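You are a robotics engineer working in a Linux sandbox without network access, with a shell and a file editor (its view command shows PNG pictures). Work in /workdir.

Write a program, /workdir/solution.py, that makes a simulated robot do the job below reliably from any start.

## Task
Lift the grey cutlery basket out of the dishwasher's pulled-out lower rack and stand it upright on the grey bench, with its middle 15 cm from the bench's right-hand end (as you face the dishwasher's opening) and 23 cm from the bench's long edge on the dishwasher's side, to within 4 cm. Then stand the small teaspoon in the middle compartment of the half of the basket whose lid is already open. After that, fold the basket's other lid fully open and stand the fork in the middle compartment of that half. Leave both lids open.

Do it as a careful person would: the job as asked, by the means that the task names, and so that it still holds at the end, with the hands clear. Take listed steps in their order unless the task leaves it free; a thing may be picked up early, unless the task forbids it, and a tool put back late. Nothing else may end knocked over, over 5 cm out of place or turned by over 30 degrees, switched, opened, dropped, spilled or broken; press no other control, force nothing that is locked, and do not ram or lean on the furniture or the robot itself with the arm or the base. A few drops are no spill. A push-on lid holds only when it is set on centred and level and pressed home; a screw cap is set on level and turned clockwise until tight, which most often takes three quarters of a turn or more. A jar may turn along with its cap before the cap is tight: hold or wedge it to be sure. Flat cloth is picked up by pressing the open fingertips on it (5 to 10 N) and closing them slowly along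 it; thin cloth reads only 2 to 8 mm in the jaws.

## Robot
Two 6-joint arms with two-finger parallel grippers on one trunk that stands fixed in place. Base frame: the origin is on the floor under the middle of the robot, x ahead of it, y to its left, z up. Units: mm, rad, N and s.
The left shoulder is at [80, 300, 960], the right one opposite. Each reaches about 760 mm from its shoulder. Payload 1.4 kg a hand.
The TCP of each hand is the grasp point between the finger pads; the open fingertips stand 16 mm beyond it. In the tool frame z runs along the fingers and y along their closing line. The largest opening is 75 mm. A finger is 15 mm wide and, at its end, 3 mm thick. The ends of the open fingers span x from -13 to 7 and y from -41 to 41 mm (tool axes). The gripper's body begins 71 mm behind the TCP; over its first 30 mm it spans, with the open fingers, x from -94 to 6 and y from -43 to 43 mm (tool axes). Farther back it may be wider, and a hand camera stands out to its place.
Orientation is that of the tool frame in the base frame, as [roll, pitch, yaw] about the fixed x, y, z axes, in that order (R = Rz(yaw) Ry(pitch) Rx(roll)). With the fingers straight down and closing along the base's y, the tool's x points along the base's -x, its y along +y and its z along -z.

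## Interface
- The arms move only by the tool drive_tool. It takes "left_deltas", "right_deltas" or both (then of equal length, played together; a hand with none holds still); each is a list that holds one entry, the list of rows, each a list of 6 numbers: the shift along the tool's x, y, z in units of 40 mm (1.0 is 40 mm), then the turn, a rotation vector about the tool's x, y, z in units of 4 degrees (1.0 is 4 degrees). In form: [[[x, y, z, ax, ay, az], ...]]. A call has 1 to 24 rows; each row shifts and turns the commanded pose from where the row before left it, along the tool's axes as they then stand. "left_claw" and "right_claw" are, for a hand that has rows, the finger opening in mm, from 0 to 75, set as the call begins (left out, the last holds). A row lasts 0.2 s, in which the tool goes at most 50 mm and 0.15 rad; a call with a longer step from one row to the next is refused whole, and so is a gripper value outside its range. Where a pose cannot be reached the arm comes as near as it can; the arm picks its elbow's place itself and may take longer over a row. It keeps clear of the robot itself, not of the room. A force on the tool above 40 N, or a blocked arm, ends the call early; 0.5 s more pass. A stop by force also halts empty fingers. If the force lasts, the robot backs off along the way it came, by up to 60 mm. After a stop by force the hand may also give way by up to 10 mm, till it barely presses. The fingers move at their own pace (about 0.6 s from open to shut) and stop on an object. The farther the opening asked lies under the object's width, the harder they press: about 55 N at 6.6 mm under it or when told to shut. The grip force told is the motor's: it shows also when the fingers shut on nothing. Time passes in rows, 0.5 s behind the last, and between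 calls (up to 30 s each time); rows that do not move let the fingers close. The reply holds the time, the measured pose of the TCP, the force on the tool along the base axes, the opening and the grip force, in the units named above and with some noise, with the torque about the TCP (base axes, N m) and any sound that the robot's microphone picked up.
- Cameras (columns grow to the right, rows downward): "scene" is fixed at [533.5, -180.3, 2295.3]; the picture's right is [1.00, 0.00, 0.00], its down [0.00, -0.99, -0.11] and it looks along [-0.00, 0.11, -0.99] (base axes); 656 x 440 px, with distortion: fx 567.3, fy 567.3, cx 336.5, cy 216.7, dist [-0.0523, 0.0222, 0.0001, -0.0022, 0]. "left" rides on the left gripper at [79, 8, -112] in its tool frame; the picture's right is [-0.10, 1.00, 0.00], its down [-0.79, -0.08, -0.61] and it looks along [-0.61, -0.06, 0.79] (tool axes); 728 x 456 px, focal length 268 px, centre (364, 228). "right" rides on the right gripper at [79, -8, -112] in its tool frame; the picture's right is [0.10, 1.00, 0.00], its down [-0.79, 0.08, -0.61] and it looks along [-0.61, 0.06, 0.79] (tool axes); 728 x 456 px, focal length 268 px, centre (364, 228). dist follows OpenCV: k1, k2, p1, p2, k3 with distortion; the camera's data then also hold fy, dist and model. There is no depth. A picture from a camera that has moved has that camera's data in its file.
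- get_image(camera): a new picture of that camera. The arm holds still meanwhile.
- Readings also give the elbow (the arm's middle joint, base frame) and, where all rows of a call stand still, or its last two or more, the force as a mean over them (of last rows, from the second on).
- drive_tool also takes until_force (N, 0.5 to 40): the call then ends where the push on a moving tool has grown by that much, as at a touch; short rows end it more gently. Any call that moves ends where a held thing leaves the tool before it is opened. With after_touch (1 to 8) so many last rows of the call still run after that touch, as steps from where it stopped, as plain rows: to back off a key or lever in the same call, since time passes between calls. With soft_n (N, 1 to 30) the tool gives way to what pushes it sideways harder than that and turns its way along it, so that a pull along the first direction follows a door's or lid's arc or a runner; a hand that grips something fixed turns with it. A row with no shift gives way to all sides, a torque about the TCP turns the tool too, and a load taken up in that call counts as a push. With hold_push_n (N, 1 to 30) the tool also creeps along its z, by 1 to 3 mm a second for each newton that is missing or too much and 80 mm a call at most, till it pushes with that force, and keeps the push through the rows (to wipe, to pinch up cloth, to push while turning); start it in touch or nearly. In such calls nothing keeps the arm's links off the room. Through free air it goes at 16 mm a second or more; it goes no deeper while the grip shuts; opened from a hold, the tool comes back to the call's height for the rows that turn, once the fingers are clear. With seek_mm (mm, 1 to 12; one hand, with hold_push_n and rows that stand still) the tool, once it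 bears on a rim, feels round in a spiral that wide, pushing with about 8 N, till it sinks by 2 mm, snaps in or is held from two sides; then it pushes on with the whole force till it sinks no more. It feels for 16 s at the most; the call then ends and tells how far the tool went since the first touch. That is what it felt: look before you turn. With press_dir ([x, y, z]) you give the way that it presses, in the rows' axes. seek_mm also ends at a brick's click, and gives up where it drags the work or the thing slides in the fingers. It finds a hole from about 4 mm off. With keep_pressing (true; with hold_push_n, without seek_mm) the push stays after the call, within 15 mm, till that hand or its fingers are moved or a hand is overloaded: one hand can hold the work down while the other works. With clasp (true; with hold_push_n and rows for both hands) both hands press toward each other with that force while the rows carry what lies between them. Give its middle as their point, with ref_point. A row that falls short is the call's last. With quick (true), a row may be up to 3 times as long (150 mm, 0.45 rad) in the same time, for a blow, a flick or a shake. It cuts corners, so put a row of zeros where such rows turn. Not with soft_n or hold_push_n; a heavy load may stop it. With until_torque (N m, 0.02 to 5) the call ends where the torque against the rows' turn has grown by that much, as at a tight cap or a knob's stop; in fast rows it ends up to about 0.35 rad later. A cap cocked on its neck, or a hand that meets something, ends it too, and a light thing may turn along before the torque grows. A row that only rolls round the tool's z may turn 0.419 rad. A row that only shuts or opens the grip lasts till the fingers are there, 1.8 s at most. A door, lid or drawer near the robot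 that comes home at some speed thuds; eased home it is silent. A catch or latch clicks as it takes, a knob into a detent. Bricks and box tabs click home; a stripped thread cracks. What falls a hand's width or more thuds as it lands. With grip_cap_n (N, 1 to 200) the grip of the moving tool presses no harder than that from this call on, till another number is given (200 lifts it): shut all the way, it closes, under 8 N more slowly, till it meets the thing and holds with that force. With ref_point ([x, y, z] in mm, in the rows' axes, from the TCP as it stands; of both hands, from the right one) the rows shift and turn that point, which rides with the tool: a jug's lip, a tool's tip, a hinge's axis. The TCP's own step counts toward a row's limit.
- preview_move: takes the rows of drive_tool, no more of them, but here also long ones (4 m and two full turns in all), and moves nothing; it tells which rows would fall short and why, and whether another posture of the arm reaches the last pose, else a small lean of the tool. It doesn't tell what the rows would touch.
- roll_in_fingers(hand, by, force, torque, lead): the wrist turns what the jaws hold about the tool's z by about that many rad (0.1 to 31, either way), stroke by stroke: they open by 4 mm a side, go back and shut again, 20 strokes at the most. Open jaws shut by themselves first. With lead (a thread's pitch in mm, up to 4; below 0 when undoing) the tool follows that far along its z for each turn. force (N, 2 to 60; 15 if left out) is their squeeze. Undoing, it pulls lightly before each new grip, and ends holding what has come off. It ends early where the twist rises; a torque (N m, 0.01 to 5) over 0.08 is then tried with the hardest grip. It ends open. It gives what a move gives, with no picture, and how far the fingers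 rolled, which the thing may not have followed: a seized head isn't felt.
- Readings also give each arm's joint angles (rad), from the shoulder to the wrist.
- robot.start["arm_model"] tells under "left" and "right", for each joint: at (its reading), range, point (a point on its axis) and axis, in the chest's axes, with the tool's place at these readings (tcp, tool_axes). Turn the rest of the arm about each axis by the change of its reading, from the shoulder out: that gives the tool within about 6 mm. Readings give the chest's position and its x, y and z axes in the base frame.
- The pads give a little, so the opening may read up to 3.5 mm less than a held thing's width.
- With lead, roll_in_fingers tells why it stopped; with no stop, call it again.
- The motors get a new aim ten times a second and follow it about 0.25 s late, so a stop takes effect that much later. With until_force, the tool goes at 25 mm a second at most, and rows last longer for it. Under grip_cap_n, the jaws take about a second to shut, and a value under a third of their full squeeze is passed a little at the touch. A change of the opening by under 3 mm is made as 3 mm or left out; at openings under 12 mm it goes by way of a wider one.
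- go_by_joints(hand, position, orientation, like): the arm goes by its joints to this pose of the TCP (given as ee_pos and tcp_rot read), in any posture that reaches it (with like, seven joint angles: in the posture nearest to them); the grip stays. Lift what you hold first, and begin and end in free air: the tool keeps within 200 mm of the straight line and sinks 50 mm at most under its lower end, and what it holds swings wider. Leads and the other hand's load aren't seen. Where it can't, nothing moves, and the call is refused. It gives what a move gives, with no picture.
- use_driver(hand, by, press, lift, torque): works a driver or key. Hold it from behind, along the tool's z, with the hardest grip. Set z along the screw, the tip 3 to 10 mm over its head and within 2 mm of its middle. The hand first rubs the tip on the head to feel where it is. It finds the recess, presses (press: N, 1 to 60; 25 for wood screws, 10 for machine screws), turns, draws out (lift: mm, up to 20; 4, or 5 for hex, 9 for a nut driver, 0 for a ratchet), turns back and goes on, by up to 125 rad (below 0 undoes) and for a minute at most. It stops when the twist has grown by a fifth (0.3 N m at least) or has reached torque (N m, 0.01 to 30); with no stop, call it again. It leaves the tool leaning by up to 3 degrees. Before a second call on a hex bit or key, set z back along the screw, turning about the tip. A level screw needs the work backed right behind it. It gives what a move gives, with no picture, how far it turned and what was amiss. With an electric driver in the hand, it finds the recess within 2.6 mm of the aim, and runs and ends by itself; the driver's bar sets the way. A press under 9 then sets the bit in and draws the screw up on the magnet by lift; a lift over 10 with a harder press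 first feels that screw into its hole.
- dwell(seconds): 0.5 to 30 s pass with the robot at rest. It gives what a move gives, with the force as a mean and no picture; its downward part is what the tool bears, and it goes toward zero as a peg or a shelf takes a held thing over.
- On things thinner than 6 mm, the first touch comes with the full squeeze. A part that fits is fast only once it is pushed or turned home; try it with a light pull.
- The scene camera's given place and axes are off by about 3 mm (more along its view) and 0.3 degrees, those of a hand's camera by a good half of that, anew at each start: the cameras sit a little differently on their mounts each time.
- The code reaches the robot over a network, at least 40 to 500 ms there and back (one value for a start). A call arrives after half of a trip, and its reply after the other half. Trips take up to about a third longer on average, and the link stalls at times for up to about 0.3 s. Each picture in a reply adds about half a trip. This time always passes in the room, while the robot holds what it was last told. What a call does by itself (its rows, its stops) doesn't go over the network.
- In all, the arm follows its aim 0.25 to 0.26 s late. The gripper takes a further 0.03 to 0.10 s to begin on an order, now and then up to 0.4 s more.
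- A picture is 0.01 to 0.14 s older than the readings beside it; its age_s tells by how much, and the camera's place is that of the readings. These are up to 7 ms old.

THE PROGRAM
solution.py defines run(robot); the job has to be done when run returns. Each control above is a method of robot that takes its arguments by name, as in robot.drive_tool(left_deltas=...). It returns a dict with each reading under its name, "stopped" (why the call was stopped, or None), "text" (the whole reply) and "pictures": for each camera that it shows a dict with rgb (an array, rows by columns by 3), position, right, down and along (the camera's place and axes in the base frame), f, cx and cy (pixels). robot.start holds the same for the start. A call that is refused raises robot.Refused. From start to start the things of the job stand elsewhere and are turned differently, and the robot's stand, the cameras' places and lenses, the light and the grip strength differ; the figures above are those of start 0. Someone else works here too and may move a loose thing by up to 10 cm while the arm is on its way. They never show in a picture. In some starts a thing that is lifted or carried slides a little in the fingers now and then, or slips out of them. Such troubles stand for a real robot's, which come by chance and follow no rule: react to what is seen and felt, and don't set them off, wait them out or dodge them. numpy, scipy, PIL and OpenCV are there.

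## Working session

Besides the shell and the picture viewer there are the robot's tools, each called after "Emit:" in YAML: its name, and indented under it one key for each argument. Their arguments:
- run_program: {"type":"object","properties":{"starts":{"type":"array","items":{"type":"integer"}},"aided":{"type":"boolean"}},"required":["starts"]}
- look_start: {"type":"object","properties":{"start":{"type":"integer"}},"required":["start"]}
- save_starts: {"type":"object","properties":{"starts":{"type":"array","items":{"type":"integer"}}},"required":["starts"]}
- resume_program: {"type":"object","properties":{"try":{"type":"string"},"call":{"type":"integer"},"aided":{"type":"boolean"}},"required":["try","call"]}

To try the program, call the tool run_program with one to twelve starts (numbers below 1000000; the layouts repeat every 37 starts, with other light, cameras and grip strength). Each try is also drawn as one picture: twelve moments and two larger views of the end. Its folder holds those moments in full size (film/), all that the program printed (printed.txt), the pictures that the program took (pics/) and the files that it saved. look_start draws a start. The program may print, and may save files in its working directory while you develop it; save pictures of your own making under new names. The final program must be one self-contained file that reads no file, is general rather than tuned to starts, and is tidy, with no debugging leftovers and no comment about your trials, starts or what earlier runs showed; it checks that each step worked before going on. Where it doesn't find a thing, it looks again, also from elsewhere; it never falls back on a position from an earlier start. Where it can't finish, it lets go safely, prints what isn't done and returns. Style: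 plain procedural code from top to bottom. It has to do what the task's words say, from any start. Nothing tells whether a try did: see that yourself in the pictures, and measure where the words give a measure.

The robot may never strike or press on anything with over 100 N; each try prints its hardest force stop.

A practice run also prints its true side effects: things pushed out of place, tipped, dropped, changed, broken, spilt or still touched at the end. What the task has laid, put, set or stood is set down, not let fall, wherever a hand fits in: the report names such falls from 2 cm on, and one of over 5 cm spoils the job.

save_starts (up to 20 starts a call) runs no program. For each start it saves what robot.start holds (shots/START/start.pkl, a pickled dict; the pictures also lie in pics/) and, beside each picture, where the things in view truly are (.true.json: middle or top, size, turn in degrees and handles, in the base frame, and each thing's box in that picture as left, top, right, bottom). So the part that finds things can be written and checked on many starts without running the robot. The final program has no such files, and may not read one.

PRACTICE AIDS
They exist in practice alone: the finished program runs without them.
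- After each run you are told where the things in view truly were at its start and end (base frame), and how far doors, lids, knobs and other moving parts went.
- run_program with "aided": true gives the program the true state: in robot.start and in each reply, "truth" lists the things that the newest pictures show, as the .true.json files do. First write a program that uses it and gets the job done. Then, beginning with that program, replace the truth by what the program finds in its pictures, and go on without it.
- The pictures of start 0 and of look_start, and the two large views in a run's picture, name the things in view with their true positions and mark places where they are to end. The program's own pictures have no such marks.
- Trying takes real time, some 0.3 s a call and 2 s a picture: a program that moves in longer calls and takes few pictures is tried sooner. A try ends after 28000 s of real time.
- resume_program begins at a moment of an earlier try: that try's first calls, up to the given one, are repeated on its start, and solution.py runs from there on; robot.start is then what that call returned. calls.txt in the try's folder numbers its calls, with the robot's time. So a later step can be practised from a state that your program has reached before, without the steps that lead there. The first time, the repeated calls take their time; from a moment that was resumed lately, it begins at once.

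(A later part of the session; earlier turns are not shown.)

```bash
cd /workdir; cat parts/40_motion* parts/45_looking*
```

```text
# ---------------------------------------------------------------- moving

def read_pose(hand):
    return pose_of(NOW[hand + '_ee_pos'], Rotation.from_euler('xyz', NOW[hand + '_tcp_rot']).as_matrix())


def read_joints(hand):
    q = joints_for(hand, read_pose(hand))
    return q if np.isfinite(q).all() else np.delete(NOW[hand + '_joint angles'], 2)


def true_tool(hand, q):
    return tool_at(hand, q + ARM[hand]['offset'])


def joints_to_reach(hand, poses):
    return joints_for(hand, poses) - ARM[hand]['offset']


def tool_now(hand):
    return true_tool(hand, read_joints(hand))


def tool_aimed(hand):
    return true_tool(hand, ARM[hand]['aim'])


def rest_where_it_is(hand):
    ARM[hand].update(sent=read_pose(hand), aim=read_joints(hand), bias=np.zeros(6), lean=np.zeros(6))


def drive(hand, way, claw=None, **options):
    """Plays sets of joint angles as rows, with allowances for sag and friction."""
    arm = ARM[hand]
    if claw is not None:
        arm['claw'], options[hand + '_claw'] = claw, float(claw)
    rows = []
    for q in way:
        arm['lean'] = np.where(np.abs(q - arm['aim']) > 0.001, np.sign(q - arm['aim']), arm['lean'])
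        command = np.clip(q + arm['bias'] + FRICTION * arm['lean'], JOINT_LOW + 0.002, JOINT_HIGH - 0.002)
        for pose in between(arm['sent'], tool_at(hand, command), 45, 0.14):
            move = inv(arm['sent']) @ pose
            rows.append(np.r_[move[:3, 3] / 40, spin_vector(move[:3, :3]) / (4 * DEG)].tolist())
            arm['sent'] = pose
        arm['aim'] = q
    for first in range(0, len(rows), 24):
        NOW.update(WORLD['robot'].drive_tool(**{hand + '_deltas': [rows[first:first + 24]]}, **options))
        if NOW['stopped'] or 'out of reach' in NOW['text']:
            rest_where_it_is(hand)
            arm['trail'] += list(way[:norm(way - arm['aim'], axis=1).argmin()])
            raise Setback('the %s arm was stopped: %s' % (hand, NOW['stopped'] or 'out of reach'))
    arm['trail'] += list(way)


def apart(first, second, lever):
    """How far two poses differ; a turn counts as much as it moves the lever's end."""
    miss = inv(first) @ second
    return max(norm(miss[:3, 3]), lever * norm(spin_vector(miss[:3, :3])))


def settle(hand, within):
    """Leads the soft arm on till its readings are at the aim."""
    arm = ARM[hand]
    for _ in range(4):
        if apart(tool_aimed(hand), tool_now(hand), 100) < within:
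            return
        error = arm['aim'] - read_joints(hand)
        arm['lean'] = np.where(np.abs(error) > 0.0015, np.sign(error), arm['lean'])
        arm['bias'] = np.clip(arm['bias'] + 0.9 * error, -0.1, 0.1)
        drive(hand, [arm['aim']])


def glide(hand, poses, step=25.0, within=2.0, claw=None):
    """Moves the tool in straight lines through the poses."""
    stops = [tool_aimed(hand)] + list(np.reshape(poses, (-1, 4, 4)))
    way = joints_to_reach(hand, np.concatenate([between(a, b, step) for a, b in zip(stops, stops[1:])]))
    if not np.isfinite(way).all() or (way < JOINT_LOW - 0.03).any() or (way > JOINT_HIGH + 0.03).any():
        raise Setback('the %s arm cannot follow the line' % hand)
    drive(hand, way, claw)
    if within:
        settle(hand, within)


def travel(hand, goal, within=3.0, claw=None):
    """Goes through free air to a tool pose or to a set of joint angles."""
    goal = goal if np.ndim(goal) == 1 else joints_to_reach(hand, goal)
    vias = route(hand, ARM[hand]['aim'], goal) if np.isfinite(goal).all() else None
    if vias is None:
        raise Setback('the %s arm finds no free way' % hand)
    stops = [ARM[hand]['aim']] + vias
    if not ARM[hand]['holds']:
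        ARM[hand]['trail'] = stops[:1]
    drive(hand, np.concatenate([joint_way(a, b, 55) for a, b in zip(stops, stops[1:])]), claw)
    if apart(ARM[hand]['sent'], read_pose(hand), 400) > 18:
        rest_where_it_is(hand)
        raise Setback('the %s arm has not come where it was sent' % hand)
    if within:
        settle(hand, within)


def set_claw(hand, claw, **options):
    drive(hand, [ARM[hand]['aim']] * 3, claw, **options)
    return NOW[hand + '_opening']


def park(hand):
    if np.abs(ARM[hand]['aim'] - PARKED).max() > 0.02:
        travel(hand, PARKED, within=None)
        ARM[hand]['trail'] = []


def lag(hand):
    """How far the tool stays above its aim."""
    return tool_now(hand)[2, 3] - tool_aimed(hand)[2, 3]


def sink_to_touch(hand, most, expected=np.inf, firmly=5.0):
    """Lowers the hand till it no longer follows its aim.

    At first, and well above the height at which the tool is expected to stop, it may be only friction that holds it.
    """
    likely, force = min(tool_now(hand)[2, 3] - 4, expected + 7), NOW[hand + '_force'][2]
    for _ in range(int(most / 4)):
        before = lag(hand)
        glide(hand, shifted(tool_aimed(hand), [0, 0, -4]), within=None)
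        enough = min(max(firmly, before + 2.6), 3 * firmly + 1) if tool_now(hand)[2, 3] < likely else 18
        if lag(hand) > enough or NOW[hand + '_force'][2] > force + 15:
            return
    raise Setback('the %s hand meets nothing below it' % hand)


def check_grip(hand, name):
    least, most = (8, 18) if name == 'basket' else (EMPTY, 18)
    if not least < NOW[hand + '_opening'] < most:
        raise Setback('the %s hand does not hold the %s: it is %.1f mm open' % (hand, name, NOW[hand + '_opening']))


def note_hold(hand, name, grip):
    """Notes what the hand holds, and how: grip is the tool's pose in the thing's frame."""
    ARM[hand].update(holds=name, grip=grip, load=carried(name, grip))


def take_hold(hand, name, grip):
    set_claw(hand, 0)
    check_grip(hand, name)
    note_hold(hand, name, grip)
    ARM[hand].update(approach=ARM[hand]['trail'], trail=[ARM[hand]['aim']])


def let_go(hand, claw):
    """Stops pressing, then opens the hand."""
    ARM[hand].update(aim=read_joints(hand), lean=np.zeros(6))
    drive(hand, [ARM[hand]['aim']] * 2)
    ARM[hand].update(holds=None, load=NO_LOAD, trail=[])
    set_claw(hand, claw)


def held_pose(hand):
    return tool_now(hand) @ inv(ARM[hand]['grip'])


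def retrace(hand, keep):
    """Takes the arm back along its trail, of which so many places are kept."""
    trail = ARM[hand]['trail']
    if keep < len(trail):
        drive(hand, trail[keep - 1:][::-1])
        ARM[hand]['trail'] = trail[:keep]


def come_free(hand):
    """Puts back what the hand still holds, and draws the hand back till it has room."""
    arm, stopped = ARM[hand], NOW.get('stopped')
    if arm['holds'] and set_claw(hand, 0) > EMPTY:
        heights = tool_at(hand, np.array(arm['trail']))[:, 2, 3]
        retrace(hand, np.argmax(heights >= min(heights[0] + 35, heights.max())) + 1)
        sink_to_touch(hand, 90, heights[0])
        let_go(hand, 45)
        arm['trail'] = arm['approach']
    arm.update(holds=None, load=NO_LOAD)
    if arm['trail']:
        trail = np.array(arm['trail'] + [arm['aim']])
        gaps = clearance(hand, trail, obstacles(hand), max(arm['claw'], 28))
        if gaps[-1] < 10 and arm['claw'] < 28:
            set_claw(hand, 28)
        away = norm(tool_at(hand, trail)[:, :3, 3] - read_pose(hand)[:3, 3], axis=1) >= 30 * bool(stopped)
        roomy = np.flatnonzero(away & (gaps > 12))
        retrace(hand, roomy[-1] + 1 if len(roomy) else gaps.argmax() + 1)
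    arm['trail'] = []


def other(hand):
    return 'left' if hand == 'right' else 'right'
# ---------------------------------------------------------------- looking

def calibrate(hand):
    """Fits the offsets of the arm's joints to all that its camera has seen of the room's edges."""
    arm = ARM[hand]
    q, seen, weight = (np.array(column) for column in zip(*arm['sightings']))

    def misfit(offset):
        twist = spin_vector(seen @ tool_at(hand, q + offset)[:, :3, :3].transpose(0, 2, 1))
        stray = tool_at(hand, AT_WORK + offset)[:3, 3] - tool_at(hand, AT_WORK)[:3, 3]
        return np.r_[(weight @ twist[..., None]).ravel(), offset / OFFSET_SPREAD, stray / 6]
    arm['offset'] = least_squares(misfit, arm['offset'], loss='soft_l1', f_scale=1.5).x


def look(hand):
    """A picture from the hand's camera; it also improves the arm's calibration, unless the arm is loaded."""
    arm = ARM[hand]
    cam = camera_of(WORLD['robot'].get_image(camera=hand), hand)
    read = cam['pose'] @ inv(arm['mount'])
    q = joints_for(hand, read)
    hide_hand(cam, read, NOW[hand + '_opening'])
    cam['pose'] = true_tool(hand, q) @ arm['mount']
    if not len(arm['load']):
        twist, doubt = camera_twist(cam, room_yaws())
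        weight = inv(np.linalg.cholesky(doubt + np.eye(3) * (0.25 * DEG) ** 2))
        arm['sightings'].append((q, spin(twist) @ true_tool(hand, q)[:3, :3], weight))
        calibrate(hand)
    cam['pose'] = true_tool(hand, q) @ arm['mount']
    return cam


def room_yaws():
    return [heading(WORLD[name][:, 0]) for name in ('washer', 'bench')]


def look_from(hand, eye, points, near):
    """Takes a picture of the points from about the given place, in a posture not far from the near one."""
    mount, random, count = ARM[hand]['mount'], np.random.default_rng(len(ARM[hand]['sightings'])), 6000
    eyes = eye + random.normal(size=(count, 3)) * random.uniform(10, 90, (count, 1))
    way = unit(points.mean(0) - eyes)
    rot = pointing(heading(way.T), -np.arcsin(way[:, 2]), random.uniform(-np.pi, np.pi, count)) @ turn(1, random.uniform(0.1, 0.4, count))
    poses = pose_of(eyes - rot @ mount[:3, 3], rot)
    x, y, z = np.moveaxis((points - eyes[:, None]) @ rot @ mount[:3, :3], -1, 0)
    outside = np.maximum(np.maximum(np.abs(x / z) - 1.1, np.abs(y / z + 0.47) - 0.3), 0).max(1)
    q = joints_to_reach(hand, poses)
    cost = norm(eyes - eye, axis=1) / 50 + norm(q - near, axis=1) + 50 * outside + 100 * (joint_room(q) < 4 * DEG)
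    likely = np.argsort(cost)[:500]
    room = ease(hand, poses[likely, None], obstacles(hand), ARM[hand]['claw'], ARM[hand]['load'])
    if room.max() < 15:
        raise Setback('the %s arm finds no place to look from' % hand)
    travel(hand, poses[likely[np.argmin(cost[likely] + np.maximum(35 - room, 0) / 6 + 100 * (room < 15))]], within=None)
    return look(hand)


def scene_picture():
    cam = camera_of(WORLD['robot'].get_image(camera='scene'), 'scene')
    cam['pose'] = WORLD.setdefault('scene camera', cam['pose'])
    return cam


def look_from_above():
    """A picture from the scene camera, with both arms out of the way."""
    for hand in SIDE:
        park(hand)
    return scene_picture()


def survey():
    """Finds the dishwasher, the bench and the basket, and squares the scene camera with them."""
    for _ in range(3):
        cam = look_from_above()
        for squared in (False, True):
            found = find_dishwasher(cam)
            bench = find_bench(cam, found[0]) if found else None
            if bench is None:
                break
            WORLD.update(washer=found[0], basket=found[1], bench=bench)
            if squared:
                return
            cam['pose'][:3, :3] = spin(camera_twist(cam, room_yaws())[0]) @ cam['pose'][:3, :3]
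    raise Setback('the dishwasher, the basket or the bench is not in sight')


def spot_basket(cam):
    """Takes the basket's place from the scene camera's picture; tells whether it showed it."""
    bars = [(abs(length - 226), middle, yaw) for foot in (BENCH_TOP, RACK_FLOOR) for middle, yaw, length in teal_bars(cam, foot + BAR_MIDDLE)
            if floor_under(middle) == foot]
    for misfit, middle, yaw in sorted(bars, key=lambda bar: bar[0]):
        across = yaw + np.pi / 2 * np.sign(turn(2, yaw)[:, 1] @ WORLD['basket'][:3, 0])
        basket = fit_basket(cam, upright(middle - [0, 0, BAR_MIDDLE], across), [10, 10, 1, 0.01, 0.01, 0.1])
        if misfit < 25 and basket is not None:
            WORLD['basket'] = upright(basket[:3, 3], heading(basket[:, 0]))
            return True
    return False


def floor_under(place):
    """The height at which a basket would stand at the place; None over the dishwasher's door."""
    x, y, _ = apply(inv(WORLD['washer']), place)
    return BENCH_TOP if abs(x) > 300 or y > 138 else RACK_FLOOR if y < -40 else None


def find_basket():
    """Finds the basket from above, in the rack or on the bench."""
    if not any(spot_basket(look_from_above()) for _ in range(3)):
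        raise Setback('the basket is not to be seen standing anywhere')


def note_basket(cam):
    """Takes the basket's pose and its lids' angles from a hand's picture; tells whether it showed them where they should be."""
    found = fit_basket(cam, WORLD['basket'], [14, 14, 10, 0.004, 0.004, 0.02])
    print('basket seen', None if found is None else (found - WORLD['basket'])[:3, 3], np.array(getattr(fit_basket, 'info', [0])) * 100)  #D
    if found is None or norm((found - WORLD['basket'])[:2, 3]) > 35:
        return False
    WORLD['basket'] = found
    for half in (1, -1):
        angle, fit = lid_angle(cam, found, half)
        if fit > 0.33:
            WORLD['lids'][half] = angle
    return True


def handle_in_view(hand, poses):
    """Whether the hand's camera has most of the basket's handle broadside before it from each of the tool poses."""
    bar = np.array([(0, y, BAR_MIDDLE - BAR_BOW * (y / POST) ** 2) for y in range(-100, 101, 20)])
    basket = inv(poses @ ARM[hand]['mount']) @ WORLD['basket']
    points = apply_each(basket, bar)
    x, y, z = np.moveaxis(points, -1, 0)
    broadside = np.abs(np.sum(unit(points[:, 5]) * basket[:, :3, 1], 1)) < 0.7
    return broadside & (((np.abs(x) < 1.25 * z) & (-0.78 * z < y) & (y < -0.05 * z)).sum(1) >= 8)


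def confirm_basket(cam):
    """Like note_basket; where the basket is not in its place, sees from above where it is, and gives the step up."""
    if not note_basket(cam):
        spot_basket(scene_picture())
        raise Setback('the %s hand does not see the basket where it was' % cam['name'])


def measure_basket(hand, pose, half=None):
    """Measures the basket and its lids with the camera of a hand that is bound for the pose, from the side of one half."""
    half = half or np.sign(apply(inv(WORLD['basket']), links(hand, AT_WORK)[1])[0])
    corners = [(x, y, z) for x, z in ((0, 215), (half * 75, 128)) for y in (-115, 115)]
    eye = np.array([(200, 0, 300), (240, 50, 260), (180, -50, 370)])[WORLD['setbacks'] % 3] * [half, 1, 1]
    confirm_basket(look_from(hand, apply(WORLD['basket'], eye), apply(WORLD['basket'], corners), joints_to_reach(hand, pose)))


def find_piece(name):
    """Looks for the piece on the bench, first from above, then from nearby with a hand's camera; tells whether it is there."""
    finds = find_cutlery(look_from_above(), np.array([330, 0]), 520, 0.1)
    places = [pose[:3, 3] for merit, kind, pose in sorted(finds, key=lambda find: -find[0] - 0.2 * (find[1] == name)) if merit > 0.12]
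    places = places[:3] + list(apply(WORLD['bench'], [(x, y, 0) for y in (450, 620, 80) for x in (130, 350)]))
    for place in places:
        hand = 'left' if place[1] > -60 else 'right'
        park(other(hand))
        square = place + np.array([(-90, 0, 0), (90, 0, 0), (0, -90, 0), (0, 90, 0)])
        try:
            cam = look_from(hand, place + [0, 0, 300], square, AT_WORK)
        except Setback:
            continue
        seen = {kind: pose for merit, kind, pose in find_cutlery(cam, place, 200, 6)[::-1] if merit > 0.26}
        WORLD['lying'].update({kind: pose for kind, pose in seen.items() if kind not in WORLD['standing']})
        print('find', name, place, {kind: pose[:2, 3] for kind, pose in seen.items()})  #D
        if name in seen:
            return True
    return False
```

```bash
cd /workdir; cat parts/50_basket* parts/55_lids*
```

```text
# ---------------------------------------------------------------- the basket

def basket_goal():
    return apply(WORLD['bench'], [150, 230, 0])


def bar_grips():
    """Tool poses in the basket's frame that pinch the bar from above and below, coming over the shut lid."""
    skew, roll = combinations(np.arange(-60, 61, 5) * DEG, [np.pi / 2, -np.pi / 2])
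    grips = backed(pose_of([0, 0, BAR_MIDDLE], pointing(np.pi + skew, 0, roll)), 7)
    balls = hand_balls(45)[16:]
    gaps = box_distance(obstacles(None, skip=('bar',)), apply_each(WORLD['basket'] @ grips, balls[:, :3])) - balls[:, 3]
    if gaps.min(1).max() < 3:
        raise Setback('the handle of the basket cannot be reached')
    return grips[gaps.min(1) >= 3]


def leaning(stands, lean):
    return stands @ pose_of([0, 0, 0], turn(1, -lean))


def hold_marks(stands, grips, leans=LEANS):
    """Marks for holding the basket where it stands, by stand, hand, grip and how far it leans away from the hand."""
    poses = leaning(stands[:, None, None], leans) @ grips[:, None]
    ways = np.stack([shifted(backed(poses, 45), np.outer(leans, [0, 0, -120])), poses, shifted(poses, [0, 0, 170])], 3).reshape(-1, 3, 4, 4)
    marks = np.stack([ease(hand, ways, around_basket(hand), 45).reshape(len(stands), len(grips), -1) for hand in SIDE], 1)
    return np.minimum(marks, 30) - 6 * np.abs(grips[:, None, 1, 2]) - 60 * leans


def stands_at_goal():
    """For each way the basket may face, its roomiest pose at the goal, and that room."""
    yaws = heading(WORLD['washer'][:, 0]) + np.arange(0, 360, 10) * DEG
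    yaw, dx, dy = combinations(yaws, np.arange(-30, 31, 4), np.arange(-30, 31, 4))
    stands = upright(basket_goal() + np.c_[dx, dy, 0 * dx], yaw)
    room = np.minimum(room_to_stand('basket', stands), 1.2 * (36 - np.hypot(dx, dy))).reshape(len(yaws), -1)
    return stands.reshape(len(yaws), -1, 4, 4)[range(len(yaws)), room.argmax(1)], room.max(1)


def prospects(stand):
    """A mark for how well the rest of the job can be done with the basket standing so."""
    shut, opened = {'basket': stand}, {'basket': stand, 'lids': BOTH_OPEN}
    standing = [max(supposing(opened, plan_standing, hand, name, end_grips(name)[0], 2000)[0] for hand in SIDE) for name in CUTLERY]
    return min(supposing(shut, plan_lid, 1)[0], 2.5 * min(standing))


def plan_stand():
    """The basket's pose at the goal that leaves the most room for setting it down and for the rest of the job."""
    grips = bar_grips()
    stands, room = stands_at_goal()
    here, there = hold_marks(WORLD['basket'][None], grips, LEANS[:1]), hold_marks(stands, grips)
    worth = np.minimum(room, np.maximum(np.minimum(here, there).max((1, 2, 3)), 0) + 10)
    judged = []
    while worth.argmax() not in judged:
        judged.append(worth.argmax())
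        worth[judged[-1]] = min(worth.max(), prospects(stands[judged[-1]]))
    print('stand', stands[worth.argmax()][:3, 3], heading(stands[worth.argmax()][:, 0]) / DEG, 'worth', worth.max(), room[worth.argmax()], len(judged))  #D
    return stands[worth.argmax()]


def level_way(hand, start, stand, grip):
    """Tool poses that carry the basket level from the start to above the stand on the roomiest of many bows, or None."""
    ways = bows(start, shifted(stand @ grip, [0, 0, start[2, 3] - BENCH_TOP - BAR_MIDDLE]), 400, [105, 105, 45, 0.6])
    marks = ease(hand, ways[:, ::-3], around_basket(hand), 14, carried('basket', shifted(grip, [0, 0, SAG])))
    return ways[np.argmax(np.minimum(marks, 35) - np.linspace(0, 8, len(ways)))] if marks.max() > 4 else None


def plan_carry():
    """The hand, the grip and the basket's pose for setting it down: at its stand, or where it can be slid there."""
    grips = bar_grips()
    here = hold_marks(WORLD['basket'][None], grips, LEANS[:1])
    x, y, yaw = combinations(np.arange(100, 520, 40), np.arange(130, 620, 40), np.arange(0, 360, 20) * DEG)
    others = WORLD['bench'] @ upright(np.c_[x, y, 0 * x], yaw)
    for stands in (WORLD['stand'][None], others[room_to_stand('basket', others) > 20]):
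        marks = np.minimum(here, hold_marks(stands, grips))
        worth = marks - np.array([apart(stand, WORLD['stand'], 150) / 10 for stand in stands])[:, None, None, None] - 1000 * (marks < 0)
        for place in zip(*np.unravel_index(np.argsort(-worth, axis=None)[:12], marks.shape)):
            hand, grip, stand = list(SIDE)[place[1]], grips[place[2]], leaning(stands[place[0]], LEANS[place[3]])
            if marks[place] > 0 and level_way(hand, shifted(WORLD['basket'] @ grip, [0, 0, LIFT]), stand, grip) is not None:
                print('carry', hand, grip[:3, 2] * 57, grip[2, 1], LEANS[place[3]] / DEG, stand[:3, 3], heading(stand[:, 0]) / DEG, marks[place])  #D
                return hand, grip, stand
    raise Setback('there is no way to bring the basket to its place')


def take_basket(hand, grip):
    """Grips the basket by its handle and lifts it."""
    measure_basket(hand, WORLD['basket'] @ grip, 1)
    if WORLD['lids'][1] > LID_OPEN / 2:
        raise Setback('a lid stands in the way of the handle')
    viewpoint = WORLD['basket'] @ grip @ pose_of([55, 0, -80])
    if ease(hand, viewpoint[None, None], obstacles(hand), 75)[0] > 15:
        travel(hand, viewpoint, claw=75)
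        confirm_basket(look(hand))
    travel(hand, backed(WORLD['basket'] @ grip, 45), claw=45)
    glide(hand, backed(WORLD['basket'] @ grip, 25), within=1.5)
    glide(hand, WORLD['basket'] @ grip, step=10, within=1.5)
    take_hold(hand, 'basket', grip)
    glide(hand, shifted(tool_aimed(hand), [0, 0, LIFT]), step=12, within=None)
    show(hand, 'lifted')  #D
    check_grip(hand, 'basket')


def sight_held_basket(hand):
    """Sees from above where the basket hangs, and notes that as the hand's grip on it."""
    check_grip(hand, 'basket')
    held = held_pose(hand)
    seen = fit_basket(scene_picture(), held, [15, 15, 2, 0.01, 0.01, 0.1])
    if seen is not None:
        miss = (seen - held)[:3] @ [0, 0, BAR_MIDDLE, 1] * [1, 1, 0]
        print('held miss', miss, (heading(seen[:, 0]) - heading(held[:, 0])) / DEG)  #D
        twist = turn(2, heading(seen[:, 0]) - heading(held[:, 0]))
        note_hold(hand, 'basket', inv(pose_of(held[:3, 3] + miss, twist @ held[:3, :3])) @ tool_now(hand))


def set_basket_down(hand, stand):
    """Carries the basket to the stand, lowers it there and draws the hand back."""
    way = level_way(hand, tool_aimed(hand), stand, ARM[hand]['grip'])
    if way is None:
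        raise Setback('there is no room to carry the basket')
    glide(hand, way, step=20, within=None)
    for height in (205, 190, 130, 75, 30):
        sag = lag(hand)
        glide(hand, shifted(stand @ ARM[hand]['grip'], [0, 0, height - sag]), step=15, within=None)
        show(hand, 'foot miss %s' % (held_pose(hand) - stand)[:3, 3])  #D
        if lag(hand) > max(sag, 0) + 12:
            raise Setback('the basket meets something on its way down')
        if height in (205, 130):
            sight_held_basket(hand)
    sink_to_touch(hand, 100, firmly=1.5)
    show(hand, 'touch')  #D
    if held_pose(hand)[2, 3] > BENCH_TOP + 35:
        raise Setback('the basket rests on something other than the bench')
    WORLD['basket'] = upright(stand[:3, 3], heading(stand[:, 0]))
    glide(hand, shifted(tool_aimed(hand), (WORLD['basket'] - stand)[:3] @ [81, 0, BAR_MIDDLE, 1]), step=4, within=None)
    show(hand, 'righted')  #D
    let_go(hand, 36)
    show(hand, 'let go')  #D
    glide(hand, backed(tool_aimed(hand), 45), step=12, within=None)


def wall_grips():
    """Tool poses in the basket's frame that pinch the rim of an outer wall from above."""
    spots = [(x, y, np.pi / 2) for x in (-78.5, 78.5) for y in range(-90, 91, 15)]
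    spots += [(x, y, 0) for x in range(-60, 61, 15) for y in (-110.5, 110.5)]
    spot, slope, roll = combinations(range(len(spots)), np.arange(50, 131, 10) * DEG, [0, np.pi])
    x, y, yaw = np.array(spots)[spot].T
    return pose_of(np.c_[x, y, 109 + 0 * x], pointing(yaw, slope, roll)) @ pose_of(-FINGERTIP)


def plan_slide():
    """The hand, the grip and the basket's poses for sliding it over the bench to its stand, or part of the way."""
    basket, grips = WORLD['basket'], wall_grips()
    ways = bows(basket, WORLD['stand'], 150, [45, 45, 0, 0.3])
    room = room_to_stand('basket', ways.reshape(-1, 4, 4)).reshape(len(ways), -1)
    way = ways[np.argmax(np.minimum(room, 20).mean(1) + np.minimum(room.min(1), 20) - np.linspace(0, 6, len(ways)))]
    for count in range(len(way), 0, -1):
        tools, marks = np.concatenate([[basket], way[:count]]) @ grips[:, None], []
        for hand in SIDE:
            taking = ease(hand, np.stack([backed(tools[:, 0], back) for back in (0, 25, 50)], 1), obstacles(hand), 40)
            sliding = ease(hand, np.concatenate([tools, backed(tools[:, -1:], 50)], 1), around_basket(hand), 40)
            marks.append(np.minimum(np.minimum(2 * taking, sliding), 30))
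        side, grip = np.unravel_index(np.argmax(marks - 8 * np.abs(grips[:, 2, 0])), np.shape(marks))
        print('slide', count, len(way), marks[side][grip], list(SIDE)[side], apply(grips[grip], FINGERTIP), grips[grip][:3, 2], 'room', room.min(1).max())  #D
        if marks[side][grip] > 8:
            return list(SIDE)[side], grips[grip], way[:count]
    raise Setback('there is no way to slide the basket to its place')


def slide_basket():
    """Pinches the basket's rim and slides it toward its stand."""
    hand, grip, way = plan_slide()
    from_above = WORLD['basket']
    measure_basket(hand, backed(from_above @ grip, 50))
    travel(hand, backed(WORLD['basket'] @ grip, 50), claw=40)
    note_basket(look(hand))
    glide(hand, backed(WORLD['basket'] @ grip, 30), within=1.5)
    glide(hand, WORLD['basket'] @ grip, step=8)
    try:
        if not 0.8 < set_claw(hand, 0) < 12:
            raise Setback('the %s hand does not hold the rim of the basket' % hand)
        show(hand, 'rim')  #D
        way = shifted(way, (WORLD['basket'] - from_above)[:3, 3])
        glide(hand, way @ grip, step=8, within=3)
        show(hand, 'slid')  #D
        WORLD['basket'] = way[-1]
    finally:
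        let_go(hand, 40)
        glide(hand, backed(tool_aimed(hand), 50), step=12, within=None)


def place_basket():
    """Sees to it that the basket stands at its goal."""
    for _ in range(5):
        find_basket()
        print('basket off by', (WORLD['basket'][:3, 3] - basket_goal()))  #D
        if WORLD['basket'][2, 3] > BENCH_TOP + 40:
            WORLD['stand'] = supposing({'lying': {}}, plan_stand)
            for name in list(WORLD['lying']):
                make_room(name)
            hand, grip, stand = plan_carry()
            take_basket(hand, grip)
            set_basket_down(hand, stand)
        elif apart(WORLD['basket'], WORLD['stand'], 110) > 15 + 5 * WORLD['setbacks'] or norm((WORLD['basket'][:3, 3] - basket_goal())[:2]) > 35:
            slide_basket()
        else:
            return
    raise Setback('the basket does not stand at its place')
# ---------------------------------------------------------------- the lids

def plan_lid(half, count=3000):
    """The mark, hand and tool poses of the best way for shut fingers to come under the lid's tab and sweep it open."""
    random, basket, start = np.random.default_rng(0), WORLD['basket'], WORLD['lids'][half]
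    skew, pitch, roll = random.uniform([-1.2, 0, -np.pi], [1.2, 0.6, np.pi], (count, 3)).T
    rot = basket[:3, :3] @ pointing(np.pi * (half > 0) + skew, pitch, roll)
    tips = [apply(hinge(basket, half, start), [[TAB_END + 22, 0, -26], [TAB_END - 5, 0, -24], [TAB_END - 5, 0, 8]])]
    tips += [apply(hinge(basket, half, angle), [[LID_WIDTH + 1, 0, 0]]) for angle in np.linspace(min(start + 0.3, LID_OPEN), LID_OPEN, 6)]
    tips += [apply(hinge(basket, half, LID_OPEN), [[TAB_END, 0, -45]])]
    ways = pose_of(np.vstack(tips) - (rot @ FINGERTIP)[:, None], rot[:, None])
    options = []
    for hand in SIDE:
        marks = ease(hand, ways[:, [0, 1, 5, -2, -1]], around_basket(hand), 0)
        able = np.flatnonzero(marks > 0)
        if len(able):
            close = supposing({'lids': BOTH_OPEN}, obstacles, hand)
            marks[able] = np.minimum(marks[able], 4 * ease(hand, ways[able][:, [1, 3, 5, -2]], close, 0, tips=False))
        choice = np.argmax(np.minimum(marks, 30) - 30 * pitch - 8 * np.maximum(np.cos(roll), 0) - 15 * np.abs(skew) - 100 * (marks < 5))
        options.append((marks[choice] - 15 * abs(skew[choice]), hand, ways[choice]))
    return max(options, key=lambda option: option[0])


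def open_lid(half):
    """Sees to it that the lid of the half stands fully open."""
    for _ in range(3):
        place_basket()
        mark, hand, way = plan_lid(half)
        measure_basket(hand, way[-1], half)
        print('lids', np.array(list(WORLD['lids'].values())) / DEG)  #D
        if WORLD['lids'][half] > LID_OPEN - 7 * DEG:
            return
        mark, sweeper, way = plan_lid(half)
        print('lid plan', mark, sweeper, (inv(WORLD['basket']) @ way[0])[:3, 2] * 57)  #D
        if mark < -10:
            raise Setback('the lid is out of reach')
        if sweeper == hand:
            set_claw(hand, 0)
            travel(hand, way[0], within=1.5)
            glide(hand, way[1], step=8, within=1.5)
            glide(hand, way[2:-1], step=6, within=None)
            show(hand, 'swept')  #D
            WORLD['lids'][half] = LID_OPEN
            glide(hand, way[-1], step=12, within=None)
    raise Setback('the lid is not fully open')
```

```bash
cd /workdir; cat parts/60_cutlery* parts/90_run* dev/log_tail.py
```

```text
# ---------------------------------------------------------------- the cutlery

def piece_grips(places, slopes):
    """Tool poses in a lying piece's frame, with the fingertips and nothing else on the bench at places along it.

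    The fingers point toward the head and down by the slopes.
    """
    place, slope, roll = combinations(places, np.array(slopes) * DEG, [np.pi, 0])
    grips = pose_of(np.c_[place, 0 * place, 7 * np.abs(np.cos(slope))], pointing(0 * slope, slope, roll)) @ pose_of(-FINGERTIP)
    balls = hand_balls(0)[16:]
    return grips[(apply_each(grips, balls[:, :3])[..., 2] - balls[:, 3]).min(1) > 3]


def end_grips(name):
    """Grips near the handle's end, from which the piece can be lowered into the basket."""
    return piece_grips(END_GRIPS[name], [56, 48, 64, 74])


def relay_grips(name):
    """Grips for laying the piece elsewhere."""
    return piece_grips(RELAY_GRIPS[name], [48, 56, 64, 74, 82, 90, 98, 106, 116, 124, 132])


def head_of(name):
    return CUTLERY[name][-1] * [1, 0, 1]


def pick_marks(hand, name, places, grips):
    """Marks for taking or laying the piece at each place with each grip; at a pinch the fingers may push the other piece aside."""
    poses, skip = (places[:, None] @ grips).reshape(-1, 4, 4), CUTLERY if WORLD['setbacks'] > 3 else [name]
    return ease(hand, raised(poses, (0, 45, 90)), obstacles(hand, skip=('bench', *skip)), 50).reshape(len(places), -1)


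def poised(name, poses):
    """Tool poses from which the piece goes into the basket: over its half's rim, well away from lid and handle."""
    return shifted(poses, WORLD['basket'][:3, :3] @ [25 * HALF[name], 0, 150])


def plan_standing(hand, name, grip, count=6000):
    """The mark and the tool's pose in the basket's frame at which the piece, so gripped, stands best in its compartment.

    The head is aimed at the outer part of the compartment, because it tends to droop inward in the fingers.
    It counts against a pose if the hand's camera does not see the piece or the basket's handle on the way.
    """
    random = np.random.default_rng(0)
    lean = random.normal(size=(count, 3)) * [0.15, 0.15, 0]
    rot = spin(lean) @ turn(2, random.uniform(-np.pi, np.pi, count)) @ turn(1, np.pi / 2)
    foot = np.c_[HALF[name] * random.uniform(44, 58, count), random.uniform(-10, 10, count), random.uniform(7, 17, count)]
    poses = WORLD['basket'] @ pose_of(foot - rot @ head_of(name), rot) @ grip
    boxes, load = obstacles(hand, skip=('bench',)), carried(name, grip)
    marks, blind = ease(hand, poses[:, None], boxes, 24, load), 5 * ~handle_in_view(hand, poised(name, poses)) + 3 * (grip[2, 0] < 0)
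    best = np.argsort(blind - marks)[:count // 40]
    ways = np.concatenate([raised(poses[best], range(25, 126, 25)), poised(name, poses[best, None])], 1)
    marks = np.minimum(marks[best], ease(hand, ways, boxes, 24, load)) - blind[best]
    choice = np.argmax(marks - 0.2 * foot[best, 2])
    return marks[choice], inv(WORLD['basket']) @ poses[best[choice]]


def standing_options(name):
    """(mark, hand, grip) for the ways to stand the piece in the basket that are about as good as the best, which is first."""
    options = [(plan_standing(hand, name, grip, 2500)[0], hand, grip) for hand in SIDE for grip in end_grips(name)]
    options.sort(key=lambda option: -option[0])
    return [option for option in options if option[0] > min(options[0][0] - 1.5, 9)]


def sight_held_piece(hand):
    """Looks how the piece sits in the hand, and notes that if it shows clearly; gives the picture."""
    name, grip = ARM[hand]['holds'], ARM[hand]['grip']
    check_grip(hand, name)
    cam = look(hand)
    tool = cam['pose'] @ inv(ARM[hand]['mount'])
    pose, strength = track_piece(cam, name, tool @ inv(grip), apply(grip, FINGERTIP), [7, 1.5, 0.5, 0.01, 0.004, 0.025])
    change = inv(tool @ inv(grip)) @ pose  #D
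    print('in hand', round(float(strength), 2), change[:3, 3], spin_vector(change[:3, :3]) / DEG)  #D
    if strength > 0.4:
        note_hold(hand, name, inv(pose) @ tool)
    return cam


def pick_up(hand, name, hold, skew=np.eye(4)):
    """Takes the piece from the bench."""
    park(other(hand))
    lying, grip = WORLD['lying'][name], skew @ hold
    over = shifted(lying @ grip, [0, 0, 70])
    set_claw(hand, 75)
    cam = look_from(hand, (over @ ARM[hand]['mount'])[:3, 3], apply(lying, CUTLERY[name][[0, -1]] * [1.1, 0, 1]), joints_to_reach(hand, over))
    finds = [pose for merit, kind, pose in find_cutlery(cam, lying[:3, 3], 130, 7) if kind == name and merit > 0.22]
    if not finds:
        del WORLD['lying'][name]
        raise Setback('the %s is not where it was' % name)
    WORLD['lying'][name] = lying = finds[0]
    print(name, 'seen', lying[:3, 3], heading(lying[:, 0]) / DEG)  #D
    if pick_marks(hand, name, lying[None], grip[None]).max() < 0:
        raise Setback('the %s cannot be taken that way' % name)
    travel(hand, shifted(lying @ grip, [0, 0, 45]), claw=50)
    glide(hand, shifted(lying @ grip, [0, 0, 24]), step=12, within=1.5)
    lying, strength = track_piece(look(hand), name, WORLD['lying'].pop(name), np.zeros(3), [4, 3, 1.5, 1e-3, 1e-3, 0.03])
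    print(name, 'tracked', lying[:3, 3], heading(lying[:, 0]) / DEG, strength)  #D
    if strength < 0.06:
        raise Setback('the %s is not where it was' % name)
    glide(hand, shifted(lying @ grip, [0, 0, 14]), step=12, within=1.5)
    sink_to_touch(hand, 48, BENCH_TOP + grip[2, 3])
    show(hand, 'touch')  #D
    take_hold(hand, name, hold)
    print('sits', (inv(lying) @ tool_now(hand))[:3, 3], grip[:3, 3], NOW[hand + '_opening'])  #D
    glide(hand, shifted(tool_aimed(hand), [0, 0, 80]), step=12)
    sight_held_piece(hand)


def lay_down(hand, place):
    name, pose = ARM[hand]['holds'], place @ ARM[hand]['grip']
    travel(hand, shifted(pose, [0, 0, 60]))
    glide(hand, shifted(pose, [0, 0, 22]), step=12)
    check_grip(hand, name)
    sink_to_touch(hand, 60, pose[2, 3])
    let_go(hand, 40)
    WORLD['lying'][name] = place
    glide(hand, shifted(tool_aimed(hand), [0, 0, 70]), step=15, within=None)


def taking_marks(hand, name):
    """For each relay grip, the best mark for taking the piece where it lies, and the skew at which the hand comes for it.

    The closing fingers turn the piece by that skew and may roll it over, so a skew never gets a good mark.
    """
    lying, grips, angles = WORLD['lying'][name], relay_grips(name), np.arange(-45, 46, 15)[:, None]
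    tips = (grips @ pose_of(FINGERTIP))[:, :3, 3]
    skews = upright(tips, angles * DEG) @ pose_of(-tips)
    marks = pick_marks(hand, name, lying[None], (skews @ grips).reshape(-1, 4, 4)).reshape(len(angles), -1)
    room = room_to_stand(name, lying @ skews.reshape(-1, 4, 4)).reshape(marks.shape)
    marks = np.minimum(marks, np.where(angles, 11, 36)) - 0.1 * np.abs(angles) - np.maximum(min(room_to_stand(name, lying[None])[0], 5) - room, 0)
    return marks.max(0), skews[marks.argmax(0), range(len(grips))]


def best_relay(name, places, ready):
    """The mark, hand, grip, skew and place for laying the piece at one of the places; ready marks each for what follows."""
    lying, grips, plans = WORLD['lying'][name], relay_grips(name), []
    awkward = 8 * np.abs(grips[:, 0, 2]) + 3 * ((grips @ pose_of(FINGERTIP))[:, 0, 3] > -40) + whim(len(grips))
    for hand in SIDE:
        taking, skews = taking_marks(hand, name)
        laying = np.minimum(pick_marks(hand, name, places, grips), 36)
        marks = np.minimum(np.minimum(taking, laying), ready[:, None])
        worth = marks + 0.3 * (taking + laying) + 0.7 * np.minimum(ready, 50)[:, None] - awkward - 100 * (marks < 3)
        place, grip = np.unravel_index(np.argmax(worth - 0.02 * norm(places[:, None, :3, 3] - lying[:3, 3], axis=2)), worth.shape)
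        plans.append((marks[place, grip], hand, grips[grip], skews[grip], places[place]))
    return max(plans, key=lambda plan: plan[0])


def free_places(name, step, turn_step):
    """Poses on the bench with room for the piece."""
    x, y, yaw = combinations(np.arange(60, 480, step), np.arange(60, 700, step), np.arange(0, 360, turn_step) * DEG)
    places = WORLD['bench'] @ upright(np.c_[x, y, 0 * x], yaw)
    return places[room_to_stand(name, places) > 36]


def ready_places(name, options):
    """The places from which one of the options takes the piece most easily, and their marks."""
    places = free_places(name, 15, 5)
    marks = np.max([pick_marks(hand, name, places, grip[None])[:, 0] for _, hand, grip in options[:3]], 0)
    best = np.argsort(-marks)[:150]
    return places[best], marks[best]


def plan_relay(name, places, ready):
    """Like best_relay; where no grip will do for that, for a place on the way."""
    direct = best_relay(name, places, ready)
    if direct[0] > min(10, 0.5 * ready.max()):
        return direct
    midway, grips = free_places(name, 60, 30), relay_grips(name)
    onward = [np.minimum(pick_marks(hand, name, midway, grips), np.minimum(pick_marks(hand, name, places, grips), ready[:, None]).max(0))
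              for hand in SIDE]
    return max(direct, best_relay(name, midway, np.max(onward, (0, 2)) - 4), key=lambda plan: plan[0])


def make_room(name):
    """Lays the piece elsewhere if the basket at its stand would be on it or make it hard to take."""
    later = {'basket': WORLD['stand'], 'lids': BOTH_OPEN, 'standing': {'teaspoon': -1} if name == 'fork' else {}}
    now = max(taking_marks(hand, name)[0].max() for hand in SIDE)
    then = max(supposing(later, taking_marks, hand, name)[0].max() for hand in SIDE)
    print('room for', name, now, then)  #D
    if then < min(now - 5, 18):
        places = supposing(later, free_places, name, 60, 30)
        ready = np.max([supposing(later, pick_marks, hand, name, places, relay_grips(name)) for hand in SIDE], (0, 2))
        mark, hand, grip, skew, place = best_relay(name, places, np.minimum(ready, room_to_stand(name, places)) - 10)
        print('early relay', name, mark, hand, place[:3, 3], heading(place[:, 0]) / DEG, grip[:3, 2], heading(skew[:, 0]) / DEG)  #D
        if mark > then:
            pick_up(hand, name, grip, skew)
            lay_down(hand, place)


def poise_piece(hand):
    """Brings the held piece over its compartment; gives the tool's pose in the basket's frame at which it will stand there."""
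    name = ARM[hand]['holds']
    within_basket = plan_standing(hand, name, ARM[hand]['grip'])[1]
    measure_basket(hand, poised(name, WORLD['basket'] @ within_basket))
    check_grip(hand, name)
    travel(hand, poised(name, WORLD['basket'] @ within_basket))
    cam = sight_held_piece(hand)
    if handle_in_view(hand, tool_now(hand)[None])[0]:
        confirm_basket(cam)
    mark, within_basket = plan_standing(hand, name, ARM[hand]['grip'], 12000)
    print('standing', mark, within_basket[:3, 3])  #D
    if mark < -3 or NOW[hand + '_opening'] < ON_EDGE:
        raise Setback('the %s does not fit in as it is held' % name)
    travel(hand, poised(name, WORLD['basket'] @ within_basket), within=None)
    glide(hand, shifted(WORLD['basket'] @ within_basket, [0, 0, 135]), step=12)
    if handle_in_view(hand, tool_now(hand)[None])[0]:
        note_basket(look(hand))
    return within_basket


def put_in_basket(hand):
    """Lowers the held piece, head first, to the floor of its compartment and leaves it there."""
    name = ARM[hand]['holds']
    within_basket = poise_piece(hand)
    check_grip(hand, name)
    pose = WORLD['basket'] @ within_basket
    for height in (125, 90, 50, 15):
        glide(hand, shifted(pose, [0, 0, height]), step=10, within=1.5 if height > 50 else None)
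        show(hand, 'foot %s' % apply(inv(WORLD['basket']) @ held_pose(hand), head_of(name)))  #D
        if lag(hand) > 12:
            raise Setback('the %s meets something on its way in' % name)
    slipped = NOW[hand + '_opening'] < EMPTY
    if not slipped:
        sink_to_touch(hand, 56, pose[2, 3])
        foot = apply(inv(WORLD['basket']) @ held_pose(hand), head_of(name))
        show(hand, 'touch %s' % foot)  #D
        if (np.abs(foot - [41 * HALF[name], 0, 7]) > [38, 28, 19]).any():
            raise Setback('the %s is not on the floor of its compartment' % name)
    let_go(hand, 24)
    glide(hand, shifted(pose, [0, 0, 125]), step=10, within=None)
    if not (slipped and find_piece(name)):
        WORLD['standing'][name] = HALF[name]


def stand_piece(name):
    """Sees to it that the piece stands in the middle compartment of its half."""
    relaid = False
    for _ in range(4):
        if name in WORLD['standing']:
            return
        if name not in WORLD['lying'] and not find_piece(name):
            raise Setback('the %s is not to be seen on the bench' % name)
        place_basket()
        options = standing_options(name)
        marks = np.minimum([pick_marks(hand, name, WORLD['lying'][name][None], grip[None]).max() for _, hand, grip in options], 30)
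        print(name, 'options', ' '.join('%.0f%s%.0f/%.0f%s' % (m, h[0], np.arcsin(-g[2, 2]) / DEG, apply(g, FINGERTIP)[0], 'u' if g[2, 0] < 0 else '') for m, h, g in options), np.array(marks))  #D
        able = marks > (3 if relaid else 12)
        if able.any():
            _, hand, grip = options[np.argmax(marks + 2 * np.array([option[0] for option in options]) + whim(len(options)) + 100 * able)]
            pick_up(hand, name, grip)
            put_in_basket(hand)
        else:
            mark, hand, grip, skew, place = plan_relay(name, *ready_places(name, options))
            print('relay', name, mark, hand, place[:3, 3], heading(place[:, 0]) / DEG, grip[:3, 2], heading(skew[:, 0]) / DEG)  #D
            if mark < 0:
                del WORLD['lying'][name]
                raise Setback('the %s is out of reach' % name)
            pick_up(hand, name, grip, skew)
            lay_down(hand, place)
            relaid = True
    raise Setback('the %s is not in the basket' % name)
# ---------------------------------------------------------------- the job

def get_bearings():
    """Surveys the room, calibrates both arms, and notes where the cutlery lies."""
    survey()
    for hand in SIDE:
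        look(hand)
    for name in CUTLERY:
        if name not in WORLD['lying']:
            find_piece(name)


def check_the_end():
    """Makes sure that the lids are still open and the basket in its place."""
    for half in (1, -1):
        open_lid(half)
    place_basket()


def recover():
    for hand in SIDE:
        for _ in range(3):
            try:
                come_free(hand)
                break
            except Exception as trouble:
                print('While coming free:', trouble)


def attempt(step, *args):
    """Runs a step, and after a setback again; tells whether it was done."""
    for setbacks in range(10):
        WORLD['setbacks'] = setbacks
        try:
            step(*args)
            return True
        except Exception as trouble:
            print('Setback:', trouble)
            _note(trouble)  #D
            recover()
    return False


def run(robot):
    NOW.update(robot.start)
    WORLD.update(robot=robot, lying={}, standing={}, lids={1: 0, -1: LID_OPEN})
    for hand in SIDE:
        mount = inv(read_pose(hand)) @ camera_of(robot.start, hand)['pose']
        ARM[hand] = {'offset': np.zeros(6), 'sightings': [], 'mount': mount, 'claw': 75, 'holds': None, 'load': NO_LOAD, 'trail': []}
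        rest_where_it_is(hand)
    steps = [('find the dishwasher, the basket and the bench', get_bearings),
             ('stand the basket on the bench', place_basket),
             ('see that the first lid is open', open_lid, -1),
             ('stand the teaspoon in the basket', stand_piece, 'teaspoon'),
             ('open the second lid', open_lid, 1),
             ('stand the fork in the basket', stand_piece, 'fork'),
             ('check the result', check_the_end)]
    while steps and attempt(*steps[0][1:]):
        steps.pop(0)
    for hand in SIDE:
        attempt(park, hand)
    print('Not done: ' + '; '.join(step[0] for step in steps) if steps else 'Done.')


# ---- development only
import pickle as _pickle, traceback as _tb
np.set_printoptions(precision=1, suppress=True, linewidth=170)
_LOG = []
class _Spy:
    def __init__(s, robot): s.r = robot; s.start = robot.start; s.Refused = robot.Refused; s.n = 0
    def __getattr__(s, name):
        def call(**k):
            r = getattr(s.r, name)(**k); s.n += 1
            import copy, sys
            f = sys._getframe(1); where = []
            while f and f.f_code.co_name != 'run': where.append(f.f_code.co_name); f = f.f_back
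            _LOG.append(dict(n=s.n, call=name, args=k, reply=r, now={a: b for a, b in NOW.items() if a not in ('pictures', 'truth')}, arm=copy.deepcopy(ARM), world=copy.deepcopy({a: b for a, b in WORLD.items() if a != 'robot'}), where=where[::-1]))
            return r
        return call
def show(hand, tag=''):
    T, A = tool_now(hand), tool_aimed(hand)
    print(len(_LOG), tag, hand[0], 't', NOW['t'], 'p', T[:3, 3], 'err', T[:3, 3] - A[:3, 3], spin_vector(T[:3, :3] @ A[:3, :3].T) / DEG, 'F', NOW[hand + '_force'], 'open', NOW[hand + '_opening'])
_SEEN = []
def _note(trouble):
    print('   at call', len(_LOG), 't', NOW['t'], [f.name for f in _tb.extract_tb(trouble.__traceback__)][1:])
    _SEEN.append(str(trouble)[:32])
    if not isinstance(trouble, (Setback, WORLD['robot'].Refused)) or _SEEN.count(_SEEN[-1]) >= 5: raise trouble
_run = run
def run(robot):
    try: _run(_Spy(robot))
    except Exception: print(_tb.format_exc())
    finally: _pickle.dump((robot.start, _LOG), open('log.pkl', 'wb'))
```

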